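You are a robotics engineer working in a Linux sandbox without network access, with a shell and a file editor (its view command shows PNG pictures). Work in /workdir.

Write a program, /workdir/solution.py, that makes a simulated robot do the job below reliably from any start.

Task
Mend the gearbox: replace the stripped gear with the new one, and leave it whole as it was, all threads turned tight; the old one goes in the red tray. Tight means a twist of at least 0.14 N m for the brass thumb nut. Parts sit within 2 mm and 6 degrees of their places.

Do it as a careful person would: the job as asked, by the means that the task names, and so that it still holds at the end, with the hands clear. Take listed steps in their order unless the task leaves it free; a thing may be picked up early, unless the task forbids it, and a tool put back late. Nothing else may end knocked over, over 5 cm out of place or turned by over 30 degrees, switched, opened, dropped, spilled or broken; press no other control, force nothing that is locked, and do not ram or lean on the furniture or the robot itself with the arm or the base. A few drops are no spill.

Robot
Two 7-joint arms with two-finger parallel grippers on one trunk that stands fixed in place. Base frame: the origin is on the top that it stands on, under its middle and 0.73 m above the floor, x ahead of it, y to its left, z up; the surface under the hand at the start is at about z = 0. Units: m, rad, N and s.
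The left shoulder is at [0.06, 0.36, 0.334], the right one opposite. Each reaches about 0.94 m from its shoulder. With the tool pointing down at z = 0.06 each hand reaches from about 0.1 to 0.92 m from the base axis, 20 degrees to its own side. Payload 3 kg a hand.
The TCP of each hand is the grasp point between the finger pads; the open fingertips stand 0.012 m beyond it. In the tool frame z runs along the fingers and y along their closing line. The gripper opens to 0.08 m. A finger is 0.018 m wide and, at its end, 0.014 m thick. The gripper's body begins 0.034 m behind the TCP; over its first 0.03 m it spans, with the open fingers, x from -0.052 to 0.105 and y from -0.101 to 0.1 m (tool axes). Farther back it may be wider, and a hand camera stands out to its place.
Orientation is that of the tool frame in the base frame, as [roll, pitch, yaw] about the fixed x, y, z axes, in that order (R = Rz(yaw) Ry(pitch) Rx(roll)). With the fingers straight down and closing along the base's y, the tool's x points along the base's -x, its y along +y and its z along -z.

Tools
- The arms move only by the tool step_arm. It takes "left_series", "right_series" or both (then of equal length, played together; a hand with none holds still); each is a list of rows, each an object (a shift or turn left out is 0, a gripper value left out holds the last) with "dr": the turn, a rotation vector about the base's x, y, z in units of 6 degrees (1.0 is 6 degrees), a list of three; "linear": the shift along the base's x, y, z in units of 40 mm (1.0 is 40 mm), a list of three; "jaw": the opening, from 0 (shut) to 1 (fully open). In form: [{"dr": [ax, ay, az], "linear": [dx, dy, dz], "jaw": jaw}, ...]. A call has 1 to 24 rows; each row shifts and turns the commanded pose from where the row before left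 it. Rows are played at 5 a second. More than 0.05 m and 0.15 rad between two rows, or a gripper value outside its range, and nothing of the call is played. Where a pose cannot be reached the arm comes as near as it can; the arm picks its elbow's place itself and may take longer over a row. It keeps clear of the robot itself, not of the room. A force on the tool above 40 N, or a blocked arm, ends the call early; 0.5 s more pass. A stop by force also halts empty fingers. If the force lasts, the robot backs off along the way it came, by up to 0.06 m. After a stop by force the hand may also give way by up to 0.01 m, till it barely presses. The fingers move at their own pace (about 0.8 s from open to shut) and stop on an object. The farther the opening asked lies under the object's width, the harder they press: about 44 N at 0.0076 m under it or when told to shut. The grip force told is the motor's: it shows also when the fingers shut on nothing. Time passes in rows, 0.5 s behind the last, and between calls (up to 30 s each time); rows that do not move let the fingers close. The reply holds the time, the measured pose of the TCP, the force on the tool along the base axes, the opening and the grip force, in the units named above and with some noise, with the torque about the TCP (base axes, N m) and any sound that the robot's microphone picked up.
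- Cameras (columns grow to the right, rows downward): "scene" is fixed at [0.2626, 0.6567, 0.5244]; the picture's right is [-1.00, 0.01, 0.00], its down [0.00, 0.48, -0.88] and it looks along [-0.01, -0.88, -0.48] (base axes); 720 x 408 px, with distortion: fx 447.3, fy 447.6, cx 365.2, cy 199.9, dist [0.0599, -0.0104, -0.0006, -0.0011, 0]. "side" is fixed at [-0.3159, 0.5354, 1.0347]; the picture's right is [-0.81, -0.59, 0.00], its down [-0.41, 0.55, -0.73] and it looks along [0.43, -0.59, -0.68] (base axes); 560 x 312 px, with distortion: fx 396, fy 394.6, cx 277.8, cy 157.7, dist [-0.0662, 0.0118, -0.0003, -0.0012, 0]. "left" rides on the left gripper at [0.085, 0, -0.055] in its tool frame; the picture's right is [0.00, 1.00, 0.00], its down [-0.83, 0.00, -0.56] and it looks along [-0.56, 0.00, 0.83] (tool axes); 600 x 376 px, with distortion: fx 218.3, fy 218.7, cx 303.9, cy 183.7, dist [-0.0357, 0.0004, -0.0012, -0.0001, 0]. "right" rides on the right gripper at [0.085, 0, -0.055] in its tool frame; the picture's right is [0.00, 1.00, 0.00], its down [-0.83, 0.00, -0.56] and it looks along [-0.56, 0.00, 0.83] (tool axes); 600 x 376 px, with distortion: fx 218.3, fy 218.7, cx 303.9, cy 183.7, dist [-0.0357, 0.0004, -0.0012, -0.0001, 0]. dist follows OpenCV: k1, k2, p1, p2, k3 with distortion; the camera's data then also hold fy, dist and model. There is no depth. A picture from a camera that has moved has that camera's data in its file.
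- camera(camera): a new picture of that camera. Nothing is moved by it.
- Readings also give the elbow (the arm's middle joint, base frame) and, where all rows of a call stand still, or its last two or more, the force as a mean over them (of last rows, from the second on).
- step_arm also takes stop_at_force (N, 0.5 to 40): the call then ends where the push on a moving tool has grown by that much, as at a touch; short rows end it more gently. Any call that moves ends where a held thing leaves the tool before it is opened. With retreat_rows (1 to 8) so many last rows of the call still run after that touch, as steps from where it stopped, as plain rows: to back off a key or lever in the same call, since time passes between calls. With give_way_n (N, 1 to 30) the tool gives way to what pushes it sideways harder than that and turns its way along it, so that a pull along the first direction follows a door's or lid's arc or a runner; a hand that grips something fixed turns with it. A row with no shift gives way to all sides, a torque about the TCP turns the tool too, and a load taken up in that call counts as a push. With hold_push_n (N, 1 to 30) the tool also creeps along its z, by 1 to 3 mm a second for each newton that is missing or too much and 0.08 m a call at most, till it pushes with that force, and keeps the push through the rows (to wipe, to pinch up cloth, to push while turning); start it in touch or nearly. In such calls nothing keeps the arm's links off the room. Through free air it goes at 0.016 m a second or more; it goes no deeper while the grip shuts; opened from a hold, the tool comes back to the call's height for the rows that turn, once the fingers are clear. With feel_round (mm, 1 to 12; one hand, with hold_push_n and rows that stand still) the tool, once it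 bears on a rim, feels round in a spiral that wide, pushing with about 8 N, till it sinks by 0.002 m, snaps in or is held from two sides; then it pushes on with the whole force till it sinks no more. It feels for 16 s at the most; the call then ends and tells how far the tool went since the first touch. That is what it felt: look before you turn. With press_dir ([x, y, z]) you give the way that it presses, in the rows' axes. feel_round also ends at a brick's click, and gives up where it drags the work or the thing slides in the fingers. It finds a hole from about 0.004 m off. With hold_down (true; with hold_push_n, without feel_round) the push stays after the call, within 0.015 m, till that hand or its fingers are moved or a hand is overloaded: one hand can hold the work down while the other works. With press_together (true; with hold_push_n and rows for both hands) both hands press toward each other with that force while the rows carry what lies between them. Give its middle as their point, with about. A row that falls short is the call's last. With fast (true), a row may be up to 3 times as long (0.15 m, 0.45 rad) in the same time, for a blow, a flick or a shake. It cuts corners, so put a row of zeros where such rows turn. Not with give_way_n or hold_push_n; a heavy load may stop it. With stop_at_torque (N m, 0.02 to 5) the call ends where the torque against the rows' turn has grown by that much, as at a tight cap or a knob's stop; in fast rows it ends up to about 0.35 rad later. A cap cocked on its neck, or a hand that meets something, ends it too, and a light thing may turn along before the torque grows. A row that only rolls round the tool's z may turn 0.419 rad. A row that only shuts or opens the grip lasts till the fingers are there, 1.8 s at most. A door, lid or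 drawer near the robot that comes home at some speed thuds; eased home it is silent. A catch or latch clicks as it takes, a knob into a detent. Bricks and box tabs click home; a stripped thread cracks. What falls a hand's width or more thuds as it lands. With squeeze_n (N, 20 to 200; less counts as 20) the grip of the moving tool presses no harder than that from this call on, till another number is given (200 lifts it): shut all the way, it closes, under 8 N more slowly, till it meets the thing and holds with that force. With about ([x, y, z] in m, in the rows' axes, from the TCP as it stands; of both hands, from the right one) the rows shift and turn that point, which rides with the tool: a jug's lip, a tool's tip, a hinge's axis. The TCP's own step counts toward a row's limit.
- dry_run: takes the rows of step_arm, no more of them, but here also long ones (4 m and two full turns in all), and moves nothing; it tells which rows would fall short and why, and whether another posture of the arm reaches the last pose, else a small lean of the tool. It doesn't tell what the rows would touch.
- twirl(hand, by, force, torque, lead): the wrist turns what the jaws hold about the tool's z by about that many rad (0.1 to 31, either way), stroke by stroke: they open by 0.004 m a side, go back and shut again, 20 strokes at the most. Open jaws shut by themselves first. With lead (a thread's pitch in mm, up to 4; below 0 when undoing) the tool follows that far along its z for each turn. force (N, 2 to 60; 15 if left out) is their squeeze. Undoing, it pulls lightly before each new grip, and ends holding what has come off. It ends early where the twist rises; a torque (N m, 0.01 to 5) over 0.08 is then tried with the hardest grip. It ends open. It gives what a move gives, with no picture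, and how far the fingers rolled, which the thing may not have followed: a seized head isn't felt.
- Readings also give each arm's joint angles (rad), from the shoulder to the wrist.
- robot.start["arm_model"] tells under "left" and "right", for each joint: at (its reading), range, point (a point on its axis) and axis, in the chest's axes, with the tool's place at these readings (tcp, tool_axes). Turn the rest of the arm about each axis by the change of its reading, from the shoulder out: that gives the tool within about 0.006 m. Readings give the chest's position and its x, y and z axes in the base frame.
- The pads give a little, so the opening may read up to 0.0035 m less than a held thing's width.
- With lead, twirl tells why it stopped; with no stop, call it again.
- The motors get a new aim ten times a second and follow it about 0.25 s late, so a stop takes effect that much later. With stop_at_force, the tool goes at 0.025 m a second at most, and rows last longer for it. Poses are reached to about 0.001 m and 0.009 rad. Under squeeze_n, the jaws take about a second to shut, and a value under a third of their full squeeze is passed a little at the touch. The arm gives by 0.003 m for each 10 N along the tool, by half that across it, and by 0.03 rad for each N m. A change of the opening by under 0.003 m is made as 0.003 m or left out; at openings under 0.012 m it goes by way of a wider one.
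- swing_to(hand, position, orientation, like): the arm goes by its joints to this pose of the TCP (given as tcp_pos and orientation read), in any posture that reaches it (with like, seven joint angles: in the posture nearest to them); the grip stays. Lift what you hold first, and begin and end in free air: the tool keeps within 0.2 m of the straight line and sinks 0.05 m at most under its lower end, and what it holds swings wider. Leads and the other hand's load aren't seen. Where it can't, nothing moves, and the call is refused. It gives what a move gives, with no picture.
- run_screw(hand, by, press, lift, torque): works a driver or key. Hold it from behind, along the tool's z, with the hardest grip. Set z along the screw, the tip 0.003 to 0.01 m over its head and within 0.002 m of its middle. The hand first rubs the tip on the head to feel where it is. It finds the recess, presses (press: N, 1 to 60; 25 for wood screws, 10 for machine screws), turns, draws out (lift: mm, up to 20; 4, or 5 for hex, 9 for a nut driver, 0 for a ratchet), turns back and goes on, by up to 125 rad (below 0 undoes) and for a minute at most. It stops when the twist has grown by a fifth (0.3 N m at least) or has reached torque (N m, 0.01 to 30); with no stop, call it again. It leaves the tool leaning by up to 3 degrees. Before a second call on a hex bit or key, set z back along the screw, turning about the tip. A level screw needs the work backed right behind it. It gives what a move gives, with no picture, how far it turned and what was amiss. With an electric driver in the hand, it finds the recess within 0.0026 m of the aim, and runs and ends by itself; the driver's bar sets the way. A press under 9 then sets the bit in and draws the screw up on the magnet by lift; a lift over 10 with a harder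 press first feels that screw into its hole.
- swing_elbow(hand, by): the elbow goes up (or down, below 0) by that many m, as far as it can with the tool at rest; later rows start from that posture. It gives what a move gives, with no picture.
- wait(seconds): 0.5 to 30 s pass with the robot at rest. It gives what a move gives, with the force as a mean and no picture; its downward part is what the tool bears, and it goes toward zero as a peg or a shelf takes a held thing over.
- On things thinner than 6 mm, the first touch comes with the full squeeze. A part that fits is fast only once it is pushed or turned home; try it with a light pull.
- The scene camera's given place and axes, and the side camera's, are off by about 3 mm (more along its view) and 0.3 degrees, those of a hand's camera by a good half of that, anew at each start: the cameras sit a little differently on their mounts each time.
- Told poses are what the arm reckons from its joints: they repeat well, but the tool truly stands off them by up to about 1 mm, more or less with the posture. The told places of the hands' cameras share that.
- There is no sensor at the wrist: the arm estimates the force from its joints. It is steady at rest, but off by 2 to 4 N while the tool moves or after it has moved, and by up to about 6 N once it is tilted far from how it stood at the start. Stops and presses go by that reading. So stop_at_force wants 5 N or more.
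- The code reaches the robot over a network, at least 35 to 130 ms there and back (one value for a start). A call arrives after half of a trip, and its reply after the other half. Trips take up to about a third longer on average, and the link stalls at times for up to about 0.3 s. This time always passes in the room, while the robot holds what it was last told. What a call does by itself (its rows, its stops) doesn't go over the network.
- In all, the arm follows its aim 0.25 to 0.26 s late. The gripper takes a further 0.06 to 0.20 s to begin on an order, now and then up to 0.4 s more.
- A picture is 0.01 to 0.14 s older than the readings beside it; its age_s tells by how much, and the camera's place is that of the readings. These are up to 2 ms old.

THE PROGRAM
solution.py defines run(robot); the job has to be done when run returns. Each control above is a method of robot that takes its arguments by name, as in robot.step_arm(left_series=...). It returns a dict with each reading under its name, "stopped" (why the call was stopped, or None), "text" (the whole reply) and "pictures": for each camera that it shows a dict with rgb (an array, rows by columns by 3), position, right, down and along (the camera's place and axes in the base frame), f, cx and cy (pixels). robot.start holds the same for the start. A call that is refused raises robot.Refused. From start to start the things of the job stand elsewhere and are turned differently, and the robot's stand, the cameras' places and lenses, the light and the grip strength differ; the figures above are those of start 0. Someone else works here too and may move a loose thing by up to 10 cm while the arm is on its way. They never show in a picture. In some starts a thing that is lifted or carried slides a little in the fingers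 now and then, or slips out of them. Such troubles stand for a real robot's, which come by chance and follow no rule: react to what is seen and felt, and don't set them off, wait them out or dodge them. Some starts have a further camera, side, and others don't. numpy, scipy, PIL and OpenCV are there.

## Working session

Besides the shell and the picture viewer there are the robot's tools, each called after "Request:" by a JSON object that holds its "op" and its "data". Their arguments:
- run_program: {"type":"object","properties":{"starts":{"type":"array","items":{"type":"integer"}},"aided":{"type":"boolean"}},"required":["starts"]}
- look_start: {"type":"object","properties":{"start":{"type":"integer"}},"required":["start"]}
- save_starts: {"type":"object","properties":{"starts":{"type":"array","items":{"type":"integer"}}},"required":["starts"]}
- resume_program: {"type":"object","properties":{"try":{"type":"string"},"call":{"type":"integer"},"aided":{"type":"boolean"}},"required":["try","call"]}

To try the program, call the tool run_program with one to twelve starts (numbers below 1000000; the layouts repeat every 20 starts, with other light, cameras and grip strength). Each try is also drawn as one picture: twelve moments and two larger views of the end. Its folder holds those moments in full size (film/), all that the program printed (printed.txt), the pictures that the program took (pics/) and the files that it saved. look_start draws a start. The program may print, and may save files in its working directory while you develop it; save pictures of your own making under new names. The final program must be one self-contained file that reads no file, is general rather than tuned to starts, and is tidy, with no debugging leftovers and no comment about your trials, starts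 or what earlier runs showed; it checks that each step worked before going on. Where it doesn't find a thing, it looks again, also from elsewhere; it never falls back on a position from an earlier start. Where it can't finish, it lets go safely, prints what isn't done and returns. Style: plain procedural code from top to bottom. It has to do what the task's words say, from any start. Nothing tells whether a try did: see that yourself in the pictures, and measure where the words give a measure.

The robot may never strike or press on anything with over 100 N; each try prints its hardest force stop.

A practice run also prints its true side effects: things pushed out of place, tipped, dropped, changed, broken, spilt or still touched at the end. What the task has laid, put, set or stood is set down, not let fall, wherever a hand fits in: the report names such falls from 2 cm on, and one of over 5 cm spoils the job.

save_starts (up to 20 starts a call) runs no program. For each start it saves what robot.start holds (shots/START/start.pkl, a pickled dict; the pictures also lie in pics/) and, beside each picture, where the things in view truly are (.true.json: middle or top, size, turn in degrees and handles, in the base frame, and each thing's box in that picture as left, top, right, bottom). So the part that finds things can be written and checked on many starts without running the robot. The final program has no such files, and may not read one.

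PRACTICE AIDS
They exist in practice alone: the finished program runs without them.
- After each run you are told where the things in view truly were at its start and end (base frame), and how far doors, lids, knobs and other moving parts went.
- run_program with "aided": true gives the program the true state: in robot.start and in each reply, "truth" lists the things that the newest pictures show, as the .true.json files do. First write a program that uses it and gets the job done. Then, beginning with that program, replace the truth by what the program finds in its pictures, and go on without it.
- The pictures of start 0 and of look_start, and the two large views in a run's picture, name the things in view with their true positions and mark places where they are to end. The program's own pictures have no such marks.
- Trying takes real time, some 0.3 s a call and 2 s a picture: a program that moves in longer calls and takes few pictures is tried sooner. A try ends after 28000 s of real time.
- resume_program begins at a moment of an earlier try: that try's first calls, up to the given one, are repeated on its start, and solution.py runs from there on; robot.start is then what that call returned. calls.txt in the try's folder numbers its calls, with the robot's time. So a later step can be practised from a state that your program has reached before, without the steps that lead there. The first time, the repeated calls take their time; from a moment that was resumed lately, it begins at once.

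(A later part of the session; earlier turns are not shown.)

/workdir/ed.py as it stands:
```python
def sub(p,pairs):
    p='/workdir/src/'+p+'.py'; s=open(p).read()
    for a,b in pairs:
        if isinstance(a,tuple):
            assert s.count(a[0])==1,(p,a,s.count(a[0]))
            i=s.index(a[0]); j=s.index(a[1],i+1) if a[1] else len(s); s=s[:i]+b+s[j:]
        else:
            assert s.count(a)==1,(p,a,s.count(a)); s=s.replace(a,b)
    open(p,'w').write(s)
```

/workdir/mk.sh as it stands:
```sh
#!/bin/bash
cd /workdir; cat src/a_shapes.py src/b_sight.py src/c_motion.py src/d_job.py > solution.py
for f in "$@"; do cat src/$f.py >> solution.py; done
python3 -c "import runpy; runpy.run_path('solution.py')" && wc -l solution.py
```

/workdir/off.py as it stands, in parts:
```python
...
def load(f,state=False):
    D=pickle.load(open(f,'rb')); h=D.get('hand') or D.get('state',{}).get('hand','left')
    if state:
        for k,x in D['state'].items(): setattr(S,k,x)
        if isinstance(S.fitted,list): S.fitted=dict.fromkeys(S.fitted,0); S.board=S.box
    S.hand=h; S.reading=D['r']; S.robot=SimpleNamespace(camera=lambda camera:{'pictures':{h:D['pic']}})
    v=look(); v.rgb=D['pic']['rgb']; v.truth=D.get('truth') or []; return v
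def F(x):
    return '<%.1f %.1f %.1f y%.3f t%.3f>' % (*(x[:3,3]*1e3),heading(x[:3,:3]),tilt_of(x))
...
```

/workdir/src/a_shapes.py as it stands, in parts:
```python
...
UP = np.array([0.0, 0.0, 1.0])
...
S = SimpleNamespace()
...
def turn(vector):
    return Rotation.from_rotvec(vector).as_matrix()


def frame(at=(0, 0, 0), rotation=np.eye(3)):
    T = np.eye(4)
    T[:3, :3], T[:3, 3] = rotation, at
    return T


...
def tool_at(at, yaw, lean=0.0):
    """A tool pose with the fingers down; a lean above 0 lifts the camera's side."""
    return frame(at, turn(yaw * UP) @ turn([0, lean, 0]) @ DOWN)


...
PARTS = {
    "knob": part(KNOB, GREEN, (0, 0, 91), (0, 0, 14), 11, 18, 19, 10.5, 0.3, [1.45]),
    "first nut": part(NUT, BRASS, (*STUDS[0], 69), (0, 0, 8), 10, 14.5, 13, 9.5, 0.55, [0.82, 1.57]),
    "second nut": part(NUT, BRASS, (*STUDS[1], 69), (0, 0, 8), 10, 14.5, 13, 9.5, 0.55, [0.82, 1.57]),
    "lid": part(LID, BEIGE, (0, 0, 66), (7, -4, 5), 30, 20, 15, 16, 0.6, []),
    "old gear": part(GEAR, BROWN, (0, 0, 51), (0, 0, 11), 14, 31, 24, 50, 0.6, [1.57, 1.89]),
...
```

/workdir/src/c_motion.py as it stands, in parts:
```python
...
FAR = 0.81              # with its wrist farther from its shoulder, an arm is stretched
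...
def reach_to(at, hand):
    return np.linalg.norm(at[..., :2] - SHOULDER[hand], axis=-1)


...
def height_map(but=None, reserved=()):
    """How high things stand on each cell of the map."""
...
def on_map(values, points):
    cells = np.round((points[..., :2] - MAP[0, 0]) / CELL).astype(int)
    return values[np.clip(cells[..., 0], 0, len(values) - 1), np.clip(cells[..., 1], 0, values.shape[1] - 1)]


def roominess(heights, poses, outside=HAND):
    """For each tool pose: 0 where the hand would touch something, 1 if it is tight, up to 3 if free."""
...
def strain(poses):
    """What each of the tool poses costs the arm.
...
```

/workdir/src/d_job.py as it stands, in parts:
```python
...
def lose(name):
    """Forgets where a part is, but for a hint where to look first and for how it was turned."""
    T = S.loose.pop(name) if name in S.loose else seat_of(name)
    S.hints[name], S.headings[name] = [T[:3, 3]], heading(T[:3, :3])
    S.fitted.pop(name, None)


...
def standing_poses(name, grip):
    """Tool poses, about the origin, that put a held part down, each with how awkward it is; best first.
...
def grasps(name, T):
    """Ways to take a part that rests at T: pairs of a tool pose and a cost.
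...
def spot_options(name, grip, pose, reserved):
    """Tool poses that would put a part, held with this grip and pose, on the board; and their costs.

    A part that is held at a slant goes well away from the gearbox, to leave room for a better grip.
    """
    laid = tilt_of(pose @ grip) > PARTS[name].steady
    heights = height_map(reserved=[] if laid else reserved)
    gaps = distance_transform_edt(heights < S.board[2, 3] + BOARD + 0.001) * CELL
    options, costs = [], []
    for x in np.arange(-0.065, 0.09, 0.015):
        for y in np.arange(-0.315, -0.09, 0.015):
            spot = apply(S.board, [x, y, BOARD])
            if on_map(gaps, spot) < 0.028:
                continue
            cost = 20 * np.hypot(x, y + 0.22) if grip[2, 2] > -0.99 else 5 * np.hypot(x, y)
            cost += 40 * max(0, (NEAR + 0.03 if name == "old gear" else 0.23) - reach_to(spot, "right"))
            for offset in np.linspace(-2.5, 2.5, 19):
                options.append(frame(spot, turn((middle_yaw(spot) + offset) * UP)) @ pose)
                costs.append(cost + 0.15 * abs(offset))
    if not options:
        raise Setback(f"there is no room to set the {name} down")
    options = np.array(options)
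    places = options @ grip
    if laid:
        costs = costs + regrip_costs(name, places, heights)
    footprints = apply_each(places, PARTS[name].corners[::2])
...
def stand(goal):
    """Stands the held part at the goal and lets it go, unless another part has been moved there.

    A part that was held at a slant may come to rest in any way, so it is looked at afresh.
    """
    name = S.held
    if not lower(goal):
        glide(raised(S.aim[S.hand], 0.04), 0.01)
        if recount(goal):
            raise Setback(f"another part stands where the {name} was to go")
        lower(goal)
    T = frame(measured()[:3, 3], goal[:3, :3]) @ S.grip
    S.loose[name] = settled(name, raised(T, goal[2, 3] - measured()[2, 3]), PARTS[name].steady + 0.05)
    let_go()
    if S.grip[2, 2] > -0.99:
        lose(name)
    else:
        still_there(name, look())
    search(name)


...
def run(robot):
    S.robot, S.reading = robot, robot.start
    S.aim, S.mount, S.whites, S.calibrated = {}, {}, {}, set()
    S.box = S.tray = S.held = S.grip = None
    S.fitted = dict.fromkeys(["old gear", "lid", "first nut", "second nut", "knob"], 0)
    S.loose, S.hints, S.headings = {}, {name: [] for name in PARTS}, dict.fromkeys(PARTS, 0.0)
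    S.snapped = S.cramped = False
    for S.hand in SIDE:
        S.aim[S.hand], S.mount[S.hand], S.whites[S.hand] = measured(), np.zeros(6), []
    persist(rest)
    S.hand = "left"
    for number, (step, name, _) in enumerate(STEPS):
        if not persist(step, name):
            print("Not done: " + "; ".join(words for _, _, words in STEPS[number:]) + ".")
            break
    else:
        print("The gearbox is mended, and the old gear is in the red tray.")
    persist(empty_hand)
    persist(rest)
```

```bash
cd /workdir && cmp solution.py bak/solution_062.py && for s in 600 612 607 605; do echo "== $s"; ls runs/062_start$s/pics | grep png | sed 's/_left.png/L/; s/_right.png/R/' | tr '\n' ' '; echo; done; cat /tmp/pv.py; cat off.py | head -40
```

```text
== 600
000L 000R 000_scene.png 000_side.png 007L 009L 013L 015L 017L 023L 029L 040L 046L 057L 067L 084L 091L 096L 1000L 1003L 1007L 1017L 1023L 1028L 1031L 1034L 1037L 1048L 1054L 1059L 1062L 1065L 1068L 1078L 1084L 1089L 1092L 1095L 1098L 1109L 1115L 1120L 1124L 1127L 1130L 1140L 1146L 1151L 1154L 1157L 1160L 1171L 1177L 1182L 1185L 1188L 1191L 1201L 1207L 1212L 1217L 1220L 1223L 1234L 1240L 1245L 1248L 1251L 1254L 1264L 1270L 1276L 1279L 1282L 1286L 1296L 1303L 1308L 1311L 1314L 1317L 1327L 1333L 1338L 1341L 1344L 1347L 1357L 1363L 1369L 1372L 1377L 1387L 1393L 142L 149L 152L 208L 215L 219L 228L 234L 242R 244R 246R 248R 255R 261R 268R 275R 296L 305L 307L 313L 325L 337L 347L 349L 355L 366L 376L 378L 383L 396L 405L 411L 414L 417L 420L 429L 440L 446L 452L 455L 458L 463L 473L 479L 485L 489L 492L 496L 506L 512L 518L 521L 524L 527L 537L 543L 549L 556L 559L 562L 572L 578L 584L 588L 591L 594L 604L 610L 615L 619L 622L 625L 635L 641L 646L 649L 652L 655L 666L 672L 677L 681L 684L 687L 697L 704L 710L 713L 716L 720L 730L 736L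 742L 746L 749L 752L 762L 768L 773L 776L 779L 782L 793L 799L 804L 808L 811L 814L 824L 831L 836L 839L 842L 845L 855L 861L 867L 870L 873L 878L 888L 894L 900L 903L 906L 910L 920L 926L 932L 935L 938L 941L 951L 957L 962L 966L 969L 972L 982L 989L 995L 
== 612
000L 000R 000_scene.png 000_side.png 007L 009L 013L 019L 021L 023L 032L 037L 041L 059L 067L 072L 125L 129L 134L 152L 156L 158L 161L 163L 165L 169L 173L 183R 185R 187R 189R 195R 200R 214R 218R 226L 231L 234L 236L 240L 244L 247L 249L 253L 257L 269R 273R 287R 291R 299L 304L 305L 307L 311L 315L 318L 322L 333R 337R 345L 350L 353L 357L 
== 607
000L 000R 000_scene.png 000_side.png 007L 009L 013L 019L 025L 031L 044L 049L 053L 071L 078L 083L 131L 138L 141L 189L 196L 199L 208L 215L 222R 224R 227R 229R 233R 239R 244R 250R 259L 263L 266L 273L 307L 311L 314L 317L 321L 346L 351L 354L 357L 360L 378L 430L 434L 437L 440L 443L 461L 509L 513L 518L 522L 528L 531L 534L 539L 550L 554L 560L 563L 566L 576L 586L 590L 596L 601L 604L 611L 621L 625L 633L 636L 639L 646L 656L 660L 666L 669L 672L 679L 689L 693L 699L 702L 705L 708L 734L 
== 605
000L 000R 000_scene.png 000_side.png 007L 009L 013L 015L 021L 027L 042L 048L 058L 073L 080L 085L 135L 142L 146L 193L 200L 203L 212L 218L 226R 228R 230R 232R 237R 243R 247R 254R 263L 266L 269L 277L 312L 317L 320L 323L 326L 358L 369L 376L 379L 388L 392L 398L 401L 404L 410L 420L 424L 430L 433L 436L 448L 452L 464L 467L 470L 475L 488L 492L 498L 502L 505L 512L 529L 533L 543L 546L 549L 554L 559L 564L 568L 571L 583L 595L 599L 609L 612L 615L 619L 636L 685L 689L 692L 695L 698L 715L 762L 766L 769L 772L 775L 802L 
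exec(open('/workdir/off.py').read())
import json
def pic_view(f,width=0.08):
    J=json.load(open(f[:-4]+'.json')); hand=f.split('_')[-1][:-4]
    P=dict(J); P['rgb']=cv2.imread(f)[...,::-1].copy(); P.setdefault('f',J.get('fx'))
    A=np.column_stack([J['right'],J['down'],J['along']]); M=np.column_stack([[0,1,0],unit(np.array([-0.83,0,-0.56])),unit(np.array([-0.56,0,0.83]))])
    R=Rotation.from_matrix(A@M.T).as_matrix(); p=np.array(J['position'])-R@[0.085,0,-0.055]
    S.hand=hand; S.reading={hand+'_tcp_pos':p,hand+'_orientation':Rotation.from_matrix(R).as_euler('xyz'),hand+'_gripper_width':width}
    S.robot=SimpleNamespace(camera=lambda camera:{'pictures':{hand:P}})
    v=look(); v.rgb=P['rgb']; return v
"""offline helpers: exec the clean sources, load saved views"""
import pickle,glob,sys,time
exec(''.join(open(f'/workdir/src/{f}.py').read() for f in ('a_shapes','b_sight','c_motion','d_job')))
np.set_printoptions(suppress=True,precision=2,linewidth=160)
S.mount={'left':np.zeros(6),'right':np.zeros(6)}; S.box=S.tray=S.held=S.grip=None; S.loose={}; S.fitted=dict.fromkeys(["old gear","lid","first nut","second nut","knob"],0); S.whites={'left':[],'right':[]}; S.hints={n:[] for n in PARTS}; S.hand='left'; S.back=0.371; S.calibrated=set()
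def load(f,state=False):
    D=pickle.load(open(f,'rb')); h=D.get('hand') or D.get('state',{}).get('hand','left')
    if state:
        for k,x in D['state'].items(): setattr(S,k,x)
        if isinstance(S.fitted,list): S.fitted=dict.fromkeys(S.fitted,0); S.board=S.box
    S.hand=h; S.reading=D['r']; S.robot=SimpleNamespace(camera=lambda camera:{'pictures':{h:D['pic']}})
    v=look(); v.rgb=D['pic']['rgb']; v.truth=D.get('truth') or []; return v
def F(x):
    return '<%.1f %.1f %.1f y%.3f t%.3f>' % (*(x[:3,3]*1e3),heading(x[:3,:3]),tilt_of(x))
def draw(v,pieces,at=None,half=55,sc=5,blockers=()):
    im=cv2.resize((255*(v.rgb[...,::-1]/255.)**0.7).astype(np.uint8),None,fx=sc,fy=sc,interpolation=cv2.INTER_CUBIC)
    if pieces:
        for q in project(v,outline(v,pieces,blockers)[0]): cv2.circle(im,tuple(np.round((q+0.5)*sc-0.5).astype(int)),1,(0,0,255),-1)
    if at is not None:
        c=np.clip(project(v,np.array(at)),half,np.array([600,376])-half); a=((c-half)*sc).astype(int); im=im[a[1]:a[1]+2*half*sc,a[0]:a[0]+2*half*sc]
    return im[::-1,::-1].copy()
def sheet(ims,cols,f='/tmp/a.png'):
    ims=list(ims)+[0*ims[0]]*(-len(ims)%cols); cv2.imwrite(f,np.vstack([np.hstack(ims[i:i+cols]) for i in range(0,len(ims),cols)]))
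TN={'lid':'gearbox lid','knob':'swing knob','new gear':'gear','old gear':'stripped gear','first nut':'brass thumb nut','second nut':'brass thumb nut'}
def true_poses(v,name):
    out=[]
    for t in v.truth:
        if t['name']==TN[name] and 'centre' in t:
            c=np.array(t['centre']); R=turn(np.radians((t.get('yaw') or 0)+90)*UP)
            off={'lid':[0.010,-0.011,0.0105],'knob':[0,0,0.0128],'new gear':[0,0,0.016],'old gear':[0,0,0.016]}.get(name,[0,0,0.007])
            out.append((frame(c-R@off,R),t.get('tilt') or 0))
    return out
def sil(v,name,T):
    mask=np.zeros(v.tint.shape[:2],np.uint8)
    for body in PARTS[name].shape: cv2.fillConvexPoly(mask, cv2.convexHull(np.clip(project(v, apply(T, body.corners)),-1000,2000).astype(np.int32)), 1)
    return mask
```

View /workdir/runs/062_start600/film.png

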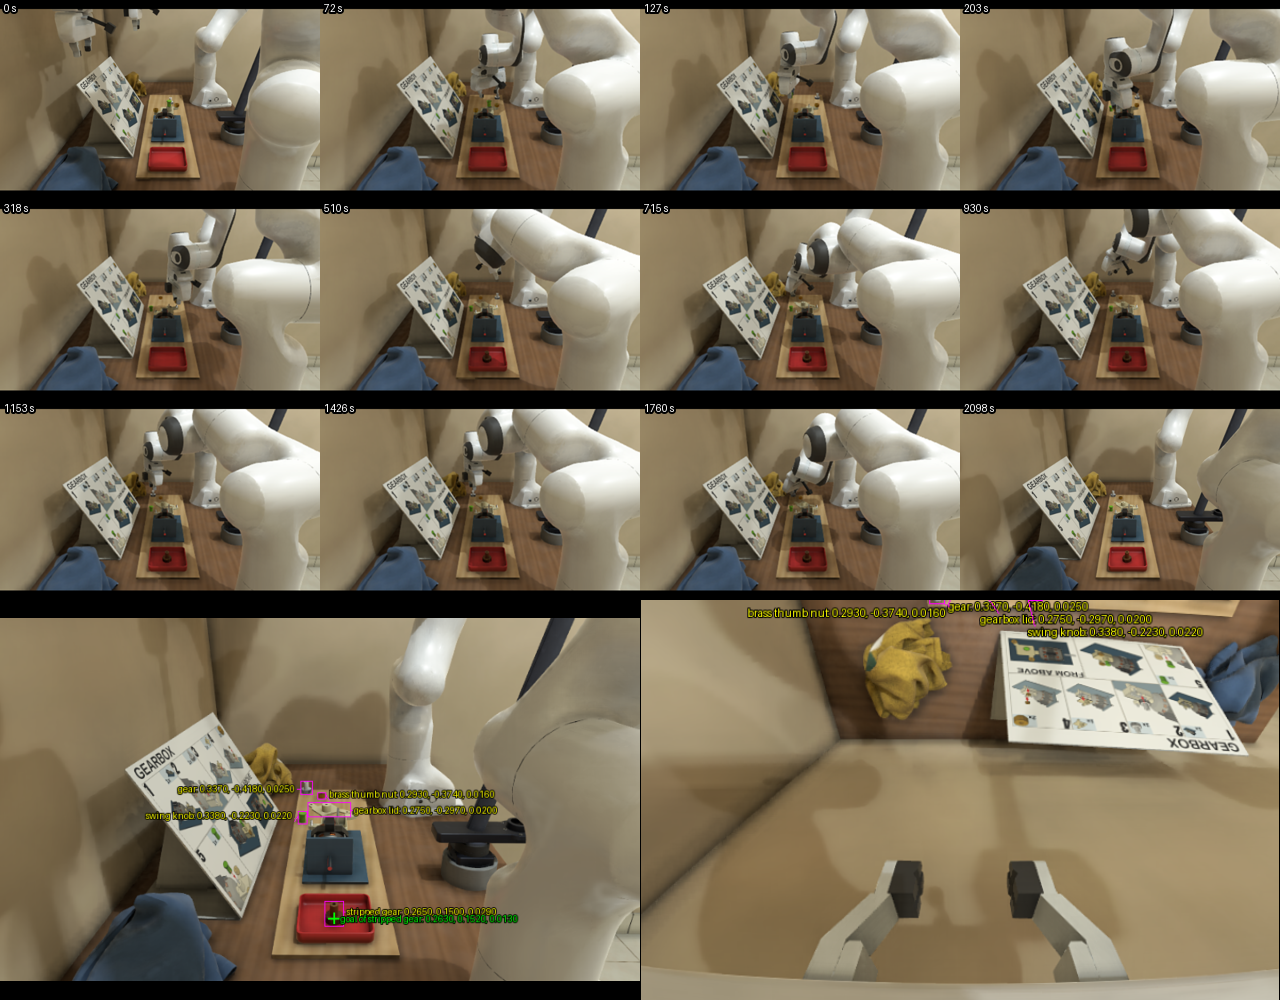

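```bash
cd /workdir && cat > /tmp/sh.py <<'E'
from PIL import Image, ImageDraw
import json,glob,numpy as np
from scipy.spatial.transform import Rotation as R
def tcp(p):
    J=json.load(open(p[:-4]+'.json'))
    u=lambda v:np.array(v)/np.linalg.norm(v)
    A=np.column_stack([J['right'],J['down'],J['along']]); M=np.column_stack([[0,1,0],u([-0.83,0,-0.56]),u([-0.56,0,0.83])])
    Rm=R.from_matrix(A@M.T).as_matrix(); return np.array(J['position'])-Rm@[0.085,0,-0.055], Rm
def sheet(run, names, out, crop=(75,40,525,322), W=400, cols=4):
    H=round(W*(crop[3]-crop[1])/(crop[2]-crop[0]))
    im=Image.new('RGB',(W*cols,H*((len(names)+cols-1)//cols)))
    for i,n in enumerate(names):
        p=glob.glob(f'runs/{run}/pics/{int(n):03d}_*.png')[0]
        a=Image.open(p).convert('RGB').crop(crop).rotate(180).resize((W,H),Image.LANCZOS)
        t,Rm=tcp(p)
        ImageDraw.Draw(a).text((3,3),'%s%s %s yaw %.2f lean %.2f'%(n,p.split('_')[-1][0],np.round(t*1e3).astype(int),np.arctan2(-Rm[0,1],Rm[1,1]),np.arcsin(Rm[2,0])),fill=(255,255,0))
        im.paste(a,((i%cols)*W,(i//cols)*H))
    im.save(out)
E
python - <<'E'
exec(open('/tmp/sh.py').read())
sheet('062_start600',[7,29,40,46,57,228,296,305,325,337,347,366,376,383,396,405,411,417,420,429],'/tmp/a.png')
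E
```

```text
(no output)
```

View /tmp/a.png

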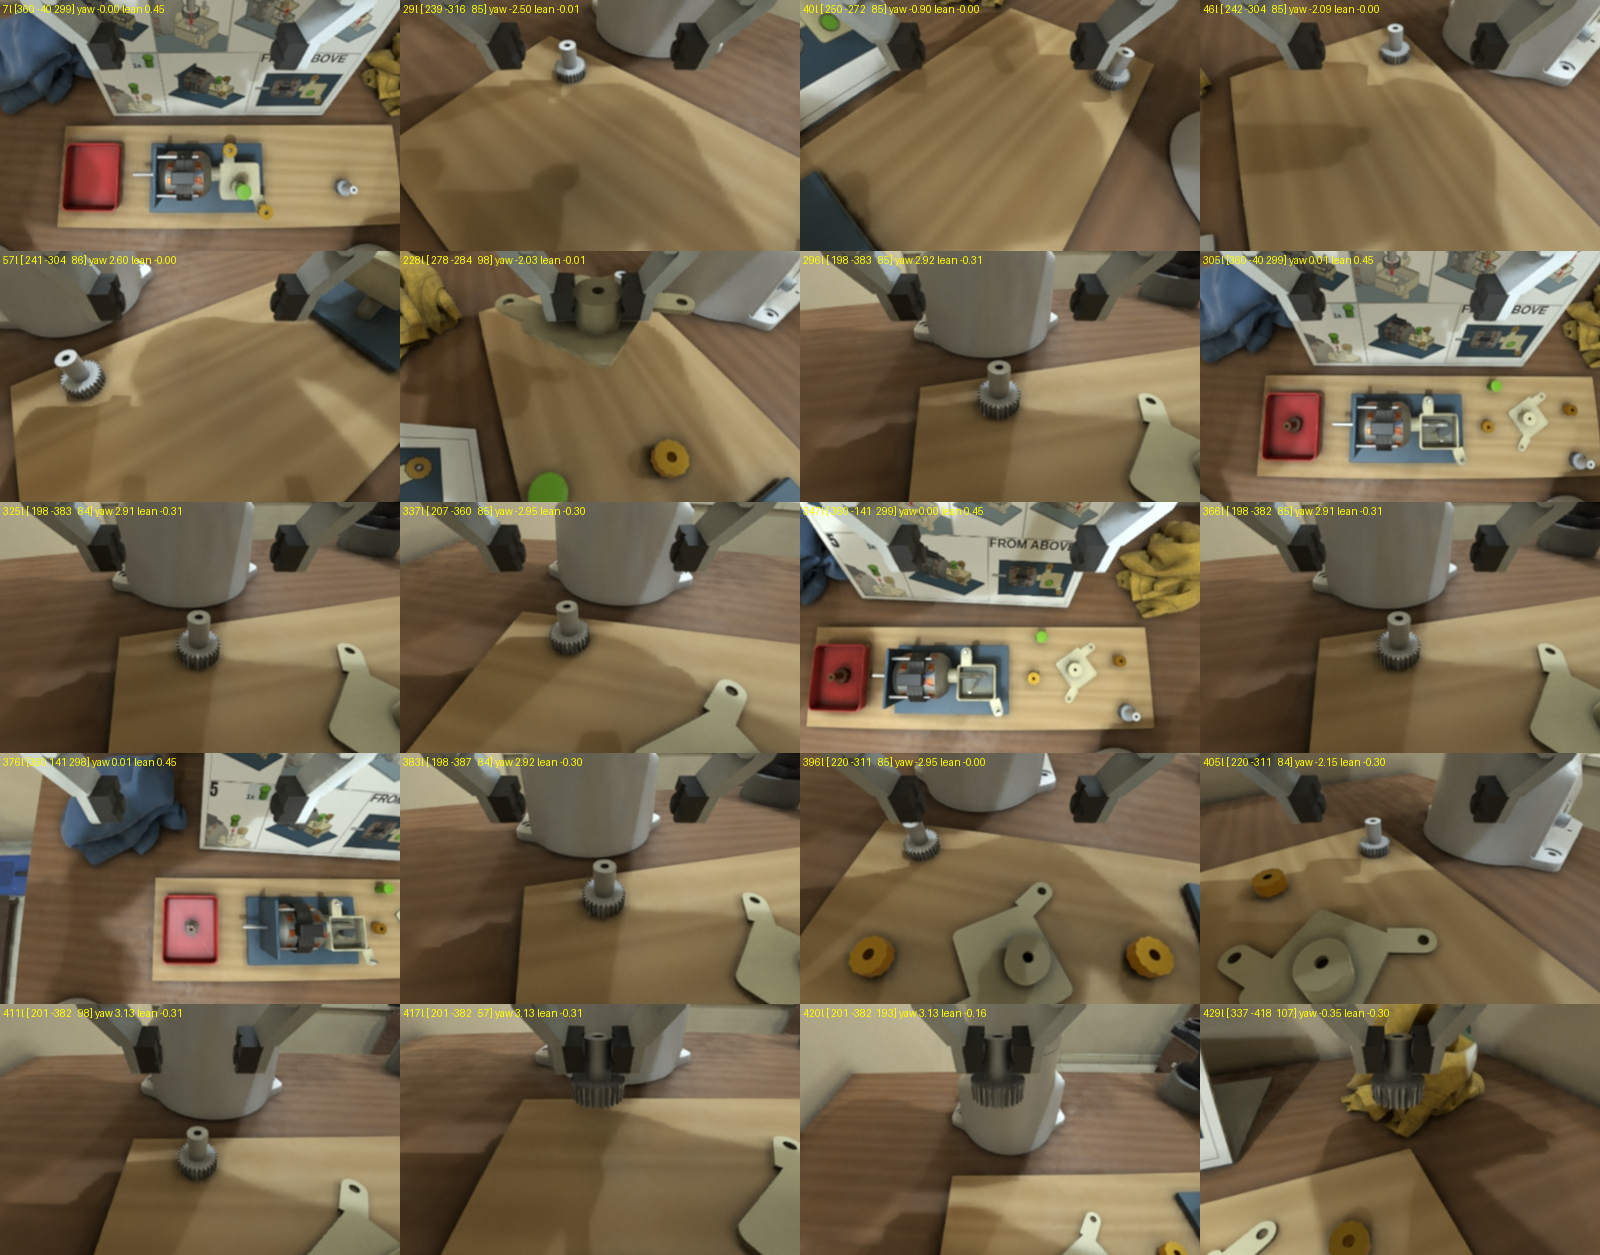

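```bash
cd /workdir && python - <<'E'
exec(open('/tmp/sh.py').read())
sheet('062_start612',[72,125,129,134,152,156,158,169,173,195,200,357],'/tmp/a.png',crop=(125,70,475,289))
sheet('062_start605',[376,379,388,392,398,401,404,410,420,424,430,433,436,448,452,464,467,470,475,488,498,502,505,512,529,533,543,546,549,554],'/tmp/b.png',crop=(150,90,450,290),W=300,cols=5)
sheet('062_start607',[250],'/tmp/c.png',crop=(125,70,475,289),cols=1)
E
awk '$2>170 && $2<260 {d=$2-p; printf "%s:%.1f%s ", $1, d, ($4=="step_arm"?"":substr($4,1,1))} {p=$2}' runs/062_start612/calls.txt
```

```text
87:3.1 88:3.4 89:1.2 90:3.0 91:0.8 92:1.3 93:2.4 94:0.5 95:1.6 96:0.9 97:0.8 98:2.3s 99:0.2d 100:5.4 101:2.7 102:1.5 103:0.1c 104:0.1d 105:4.0 106:0.2c 107:12.9 108:3.4 109:1.2 110:0.2c 111:1.1 112:2.0 113:1.2 114:3.0 115:0.8 116:1.3 117:2.8 118:1.4 119:0.9 120:0.8 121:4.4s 122:0.2d 123:5.4 124:2.6 125:1.6 126:0.1c 127:0.1d 128:4.0 129:0.2c 
```

View /tmp/a.png

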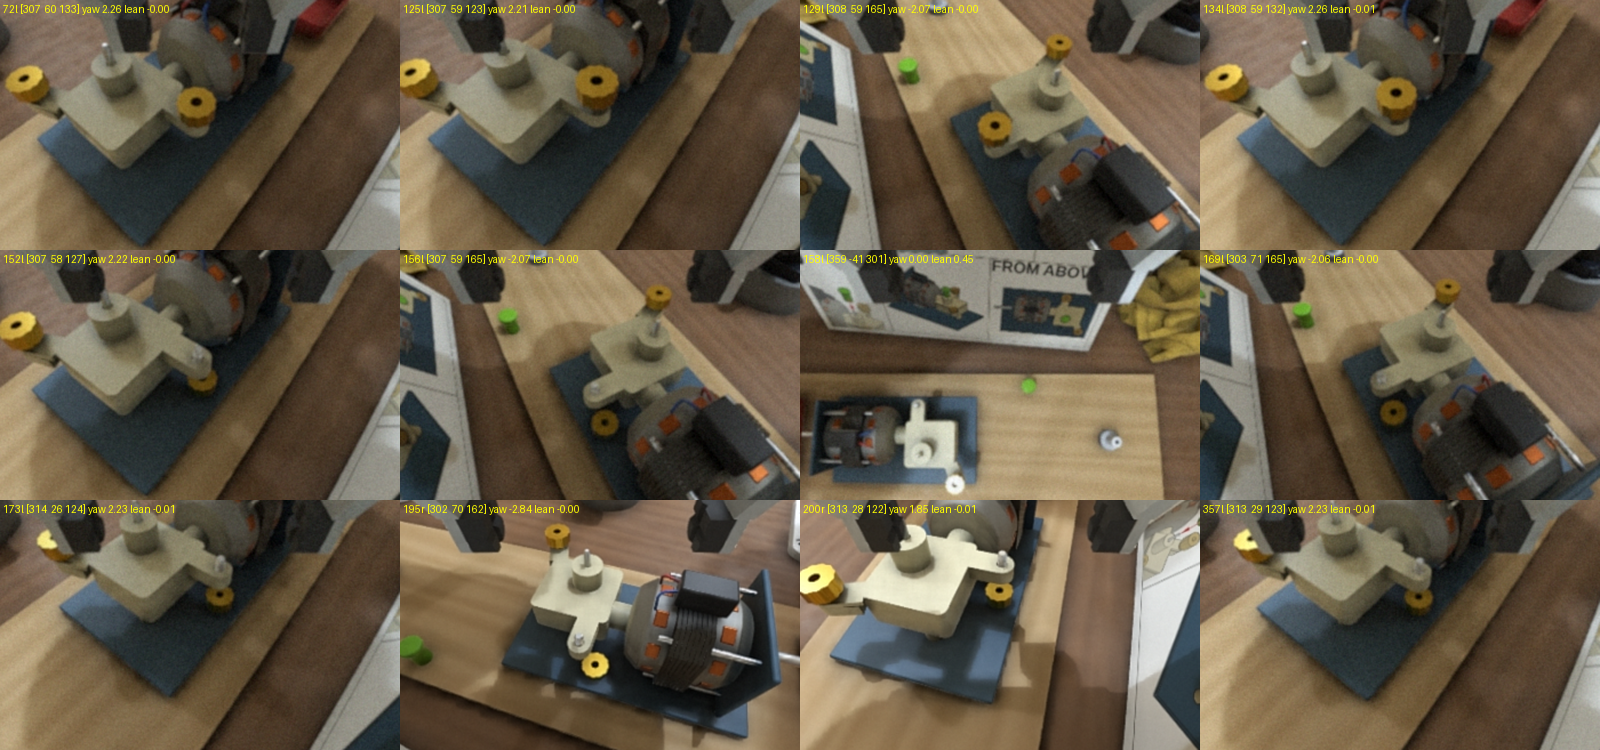

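View /tmp/b.png

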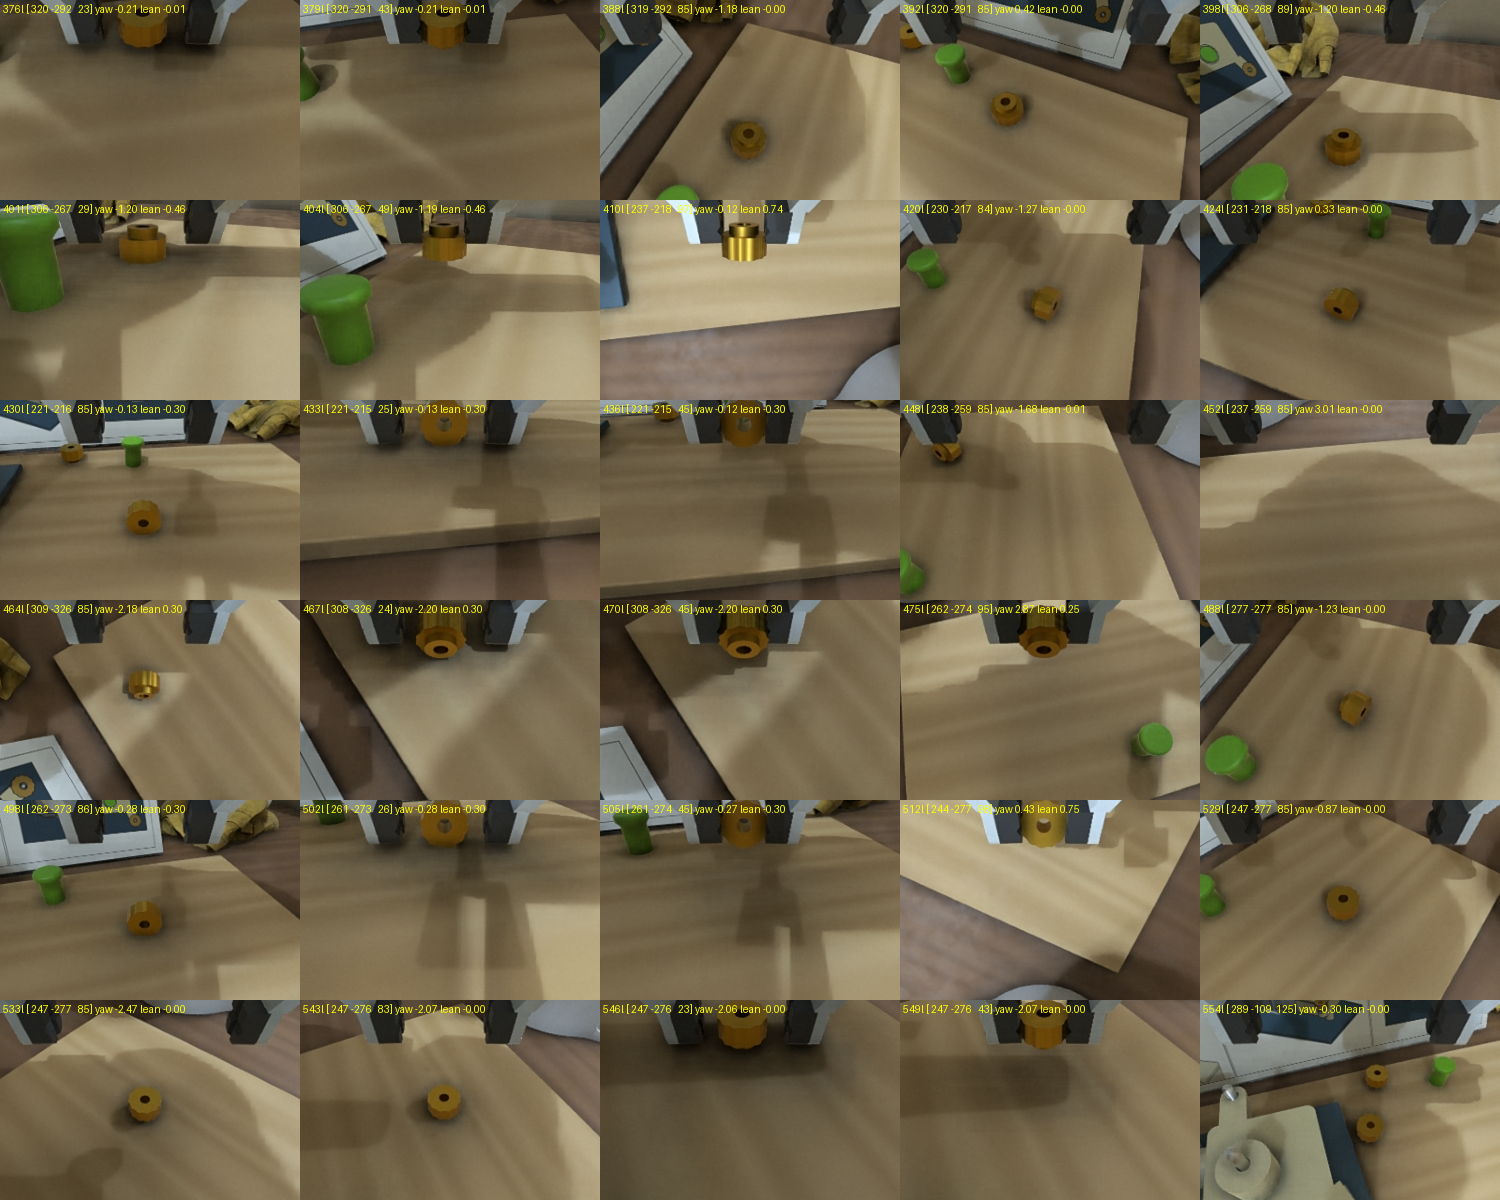

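View /tmp/c.png

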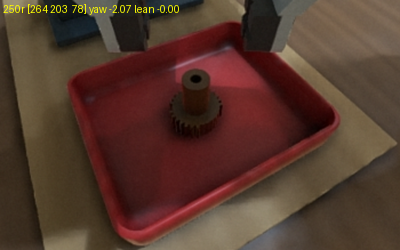

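```bash
cd /workdir && python - <<'E'
exec(open('/tmp/sh.py').read())
sheet('062_start607',[528,531,534,539,550,560,563,566,576,596,601,604,611,633,636,639,646,666,669,672,679,699,702,705],'/tmp/b.png',crop=(235,175,375,295),W=250,cols=6)
E
```

```text
(no output)
```

View /tmp/b.png

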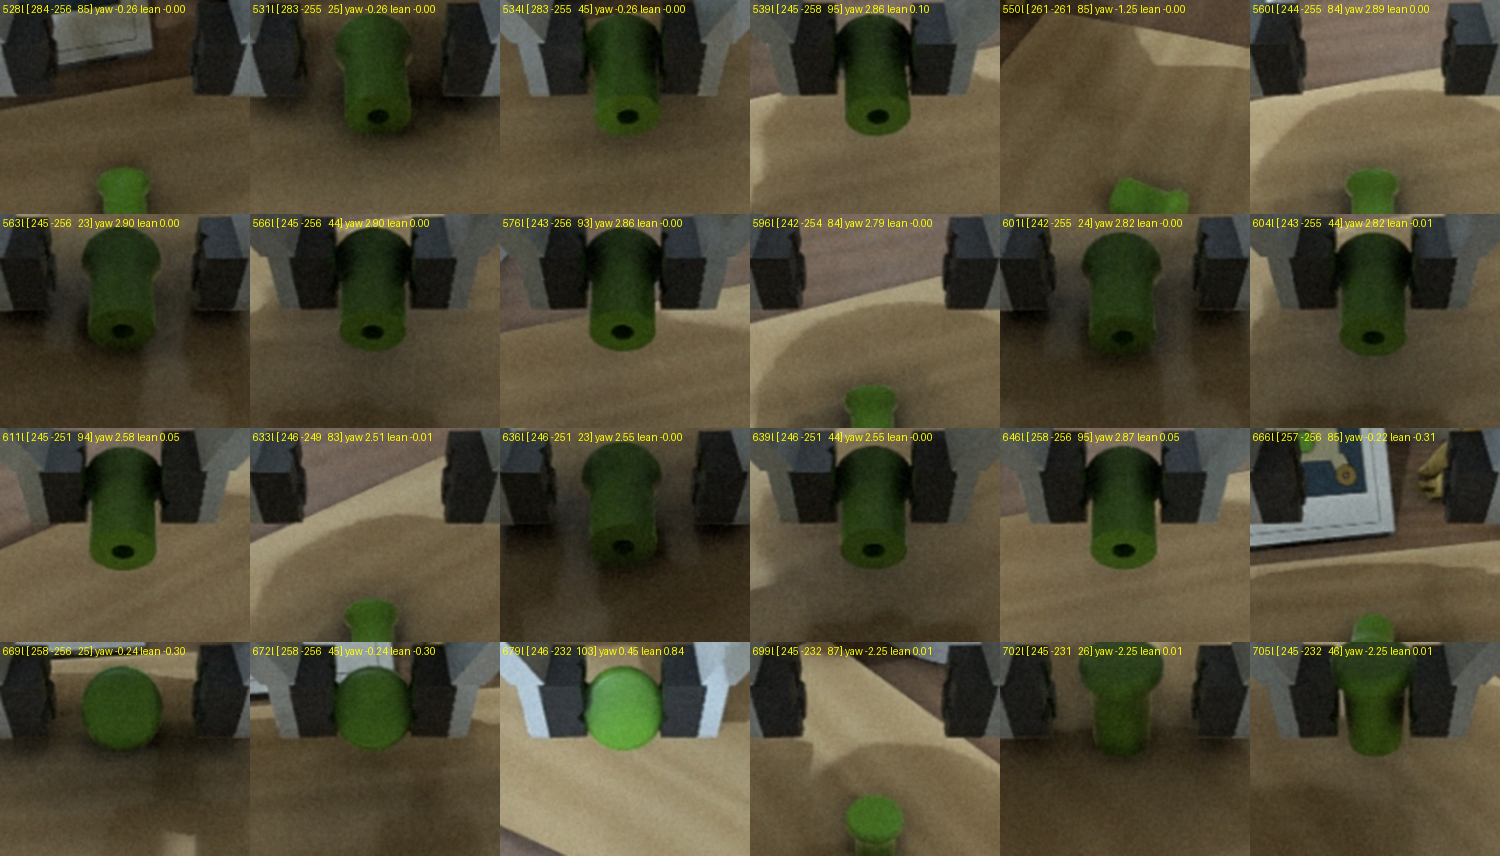

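```bash
cd /workdir && python - <<'E'
exec(open('/workdir/ed.py').read())
sub('d_job',[
('''    A part that is held at a slant goes well away from the gearbox, to leave room for a better grip.
    """
''','''    A part that is held at a slant goes well away from the gearbox, to leave room for a better grip,
    and not to a spot that has failed to give one. An upright hand must be able to reach each spot.
    """
'''),
('''            if on_map(gaps, spot) < 0.028:
                continue
''','''            if on_map(gaps, spot) < 0.028 or reach_to(spot, "left") > FAR - 0.015:
                continue
'''),
('''- reach_to(spot, "right"))
''','''- reach_to(spot, "right"))
            cost += 1.5 * sum(np.linalg.norm(spot[:2] - at) < 0.03 for at in S.spots[name])
'''),
('''    if S.grip[2, 2] > -0.99:
        lose(name)
''','''    if S.grip[2, 2] > -0.99:
        S.spots[name].append(goal[:2, 3])
        lose(name)
'''),
('''    S.loose, S.hints, S.headings = {}, {name: [] for name in PARTS}, dict.fromkeys(PARTS, 0.0)
''','''    S.loose, S.headings = {}, dict.fromkeys(PARTS, 0.0)
    S.hints, S.spots = {name: [] for name in PARTS}, {name: [] for name in PARTS}
'''),
])
E
./mk.sh && cat > /tmp/t600.py <<'E'
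exec(open('/workdir/off.py').read())
S.spots={n:[] for n in PARTS}; S.headings=dict.fromkeys(PARTS,0.)
S.box=S.board=frame([0.253,-0.103,0]); S.back=0.371; S.tray=frame([0.263,0.152,0]); S.fitted={}
R=turn(np.radians(-56)*UP)
S.loose={'lid':frame(np.array([0.275,-0.297,0.009])-R@[0.010,-0.011,0],R),'first nut':frame([0.293,-0.374,0.009]),'second nut':frame([0.262,-0.209,0.009]),'knob':frame([0.338,-0.223,0.009])}
S.hand='left'; S.held='new gear'
for lean in (-0.3,-0.45,0.3):
    S.grip=np.linalg.inv(tool_at([0,0,0.031],0,lean)); S.spots['new gear']=[]
    for rep in range(4):
        pose=standing_poses(S.held,S.grip)[0][0]
        o,c=spot_options(S.held,S.grip,pose,[]); c=c+strain(o); k=c.argmin()
        P=o[k]@S.grip
        S.held=None
        ways=list(grasps('new gear',P)); op,co=map(np.array,zip(*ways)); room=roominess(height_map(),op); co=np.where(room>0,co-0.6*room,np.inf)+strain(op)
        S.held='new gear'
        print(lean,F(P),'cost %.1f'%c[k],'n',np.isfinite(c).sum(),'regrasp cost %.1f tilt %.2f'%(co.min(),np.arccos(-op[co.argmin()][2,2])))
        S.spots['new gear'].append(o[k][:2,3])
E
python /tmp/t600.py
```

```text
1722 solution.py
-0.3 <233.0 -373.0 9.0 y-2.402 t0.000> cost 2.9 n 115 regrasp cost -0.7 tilt nan
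-0.3 <218.0 -343.0 9.0 y-2.413 t0.000> cost 3.2 n 115 regrasp cost 1.7 tilt 0.30
-0.3 <233.0 -403.0 9.0 y-2.689 t0.000> cost 3.3 n 115 regrasp cost -0.5 tilt 0.00
-0.3 <338.0 -373.0 9.0 y-0.327 t0.000> cost 3.5 n 115 regrasp cost -0.2 tilt 0.00
-0.45 <233.0 -373.0 9.0 y-2.680 t0.000> cost 3.0 n 93 regrasp cost -0.7 tilt nan
-0.45 <233.0 -403.0 9.0 y-2.689 t0.000> cost 3.2 n 93 regrasp cost -0.5 tilt 0.00
-0.45 <338.0 -373.0 9.0 y-0.327 t0.000> cost 3.4 n 93 regrasp cost -0.2 tilt 0.00
-0.45 <218.0 -343.0 9.0 y-2.968 t0.000> cost 3.6 n 93 regrasp cost 1.7 tilt 0.30
0.3 <203.0 -208.0 9.0 y-2.387 t0.000> cost 3.2 n 33 regrasp cost -0.5 tilt 0.00
0.3 <338.0 -373.0 9.0 y2.623 t0.000> cost 3.9 n 33 regrasp cost -0.2 tilt 0.00
0.3 <248.0 -403.0 9.0 y0.385 t0.000> cost 4.0 n 33 regrasp cost -0.6 tilt 0.00
0.3 <203.0 -238.0 9.0 y1.662 t0.000> cost 4.5 n 33 regrasp cost -1.7 tilt 0.00/tmp/t600.py:16: RuntimeWarning: invalid value encountered in arccos
  print(lean,F(P),'cost %.1f'%c[k],'n',np.isfinite(c).sum(),'regrasp cost %.1f tilt %.2f'%(co.min(),np.arccos(-op[co.argmin()][2,2])))
```

```bash
cd /workdir && ./mk.sh && awk 'length>110' solution.py; cp solution.py bak/solution_063.py; rm -rf bak/src_063; cp -r src bak/src_063; diff bak/solution_062.py solution.py
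```

```text
1722 solution.py
1298c1298,1299
<     A part that is held at a slant goes well away from the gearbox, to leave room for a better grip.
---
>     A part that is held at a slant goes well away from the gearbox, to leave room for a better grip,
>     and not to a spot that has failed to give one. An upright hand must be able to reach each spot.
1307c1308
<             if on_map(gaps, spot) < 0.028:
---
>             if on_map(gaps, spot) < 0.028 or reach_to(spot, "left") > FAR - 0.015:
1310a1312
>             cost += 1.5 * sum(np.linalg.norm(spot[:2] - at) < 0.03 for at in S.spots[name])
1364a1367
>         S.spots[name].append(goal[:2, 3])
1705c1708,1709
<     S.loose, S.hints, S.headings = {}, {name: [] for name in PARTS}, dict.fromkeys(PARTS, 0.0)
---
>     S.loose, S.headings = {}, dict.fromkeys(PARTS, 0.0)
>     S.hints, S.spots = {name: [] for name in PARTS}, {name: [] for name in PARTS}
```

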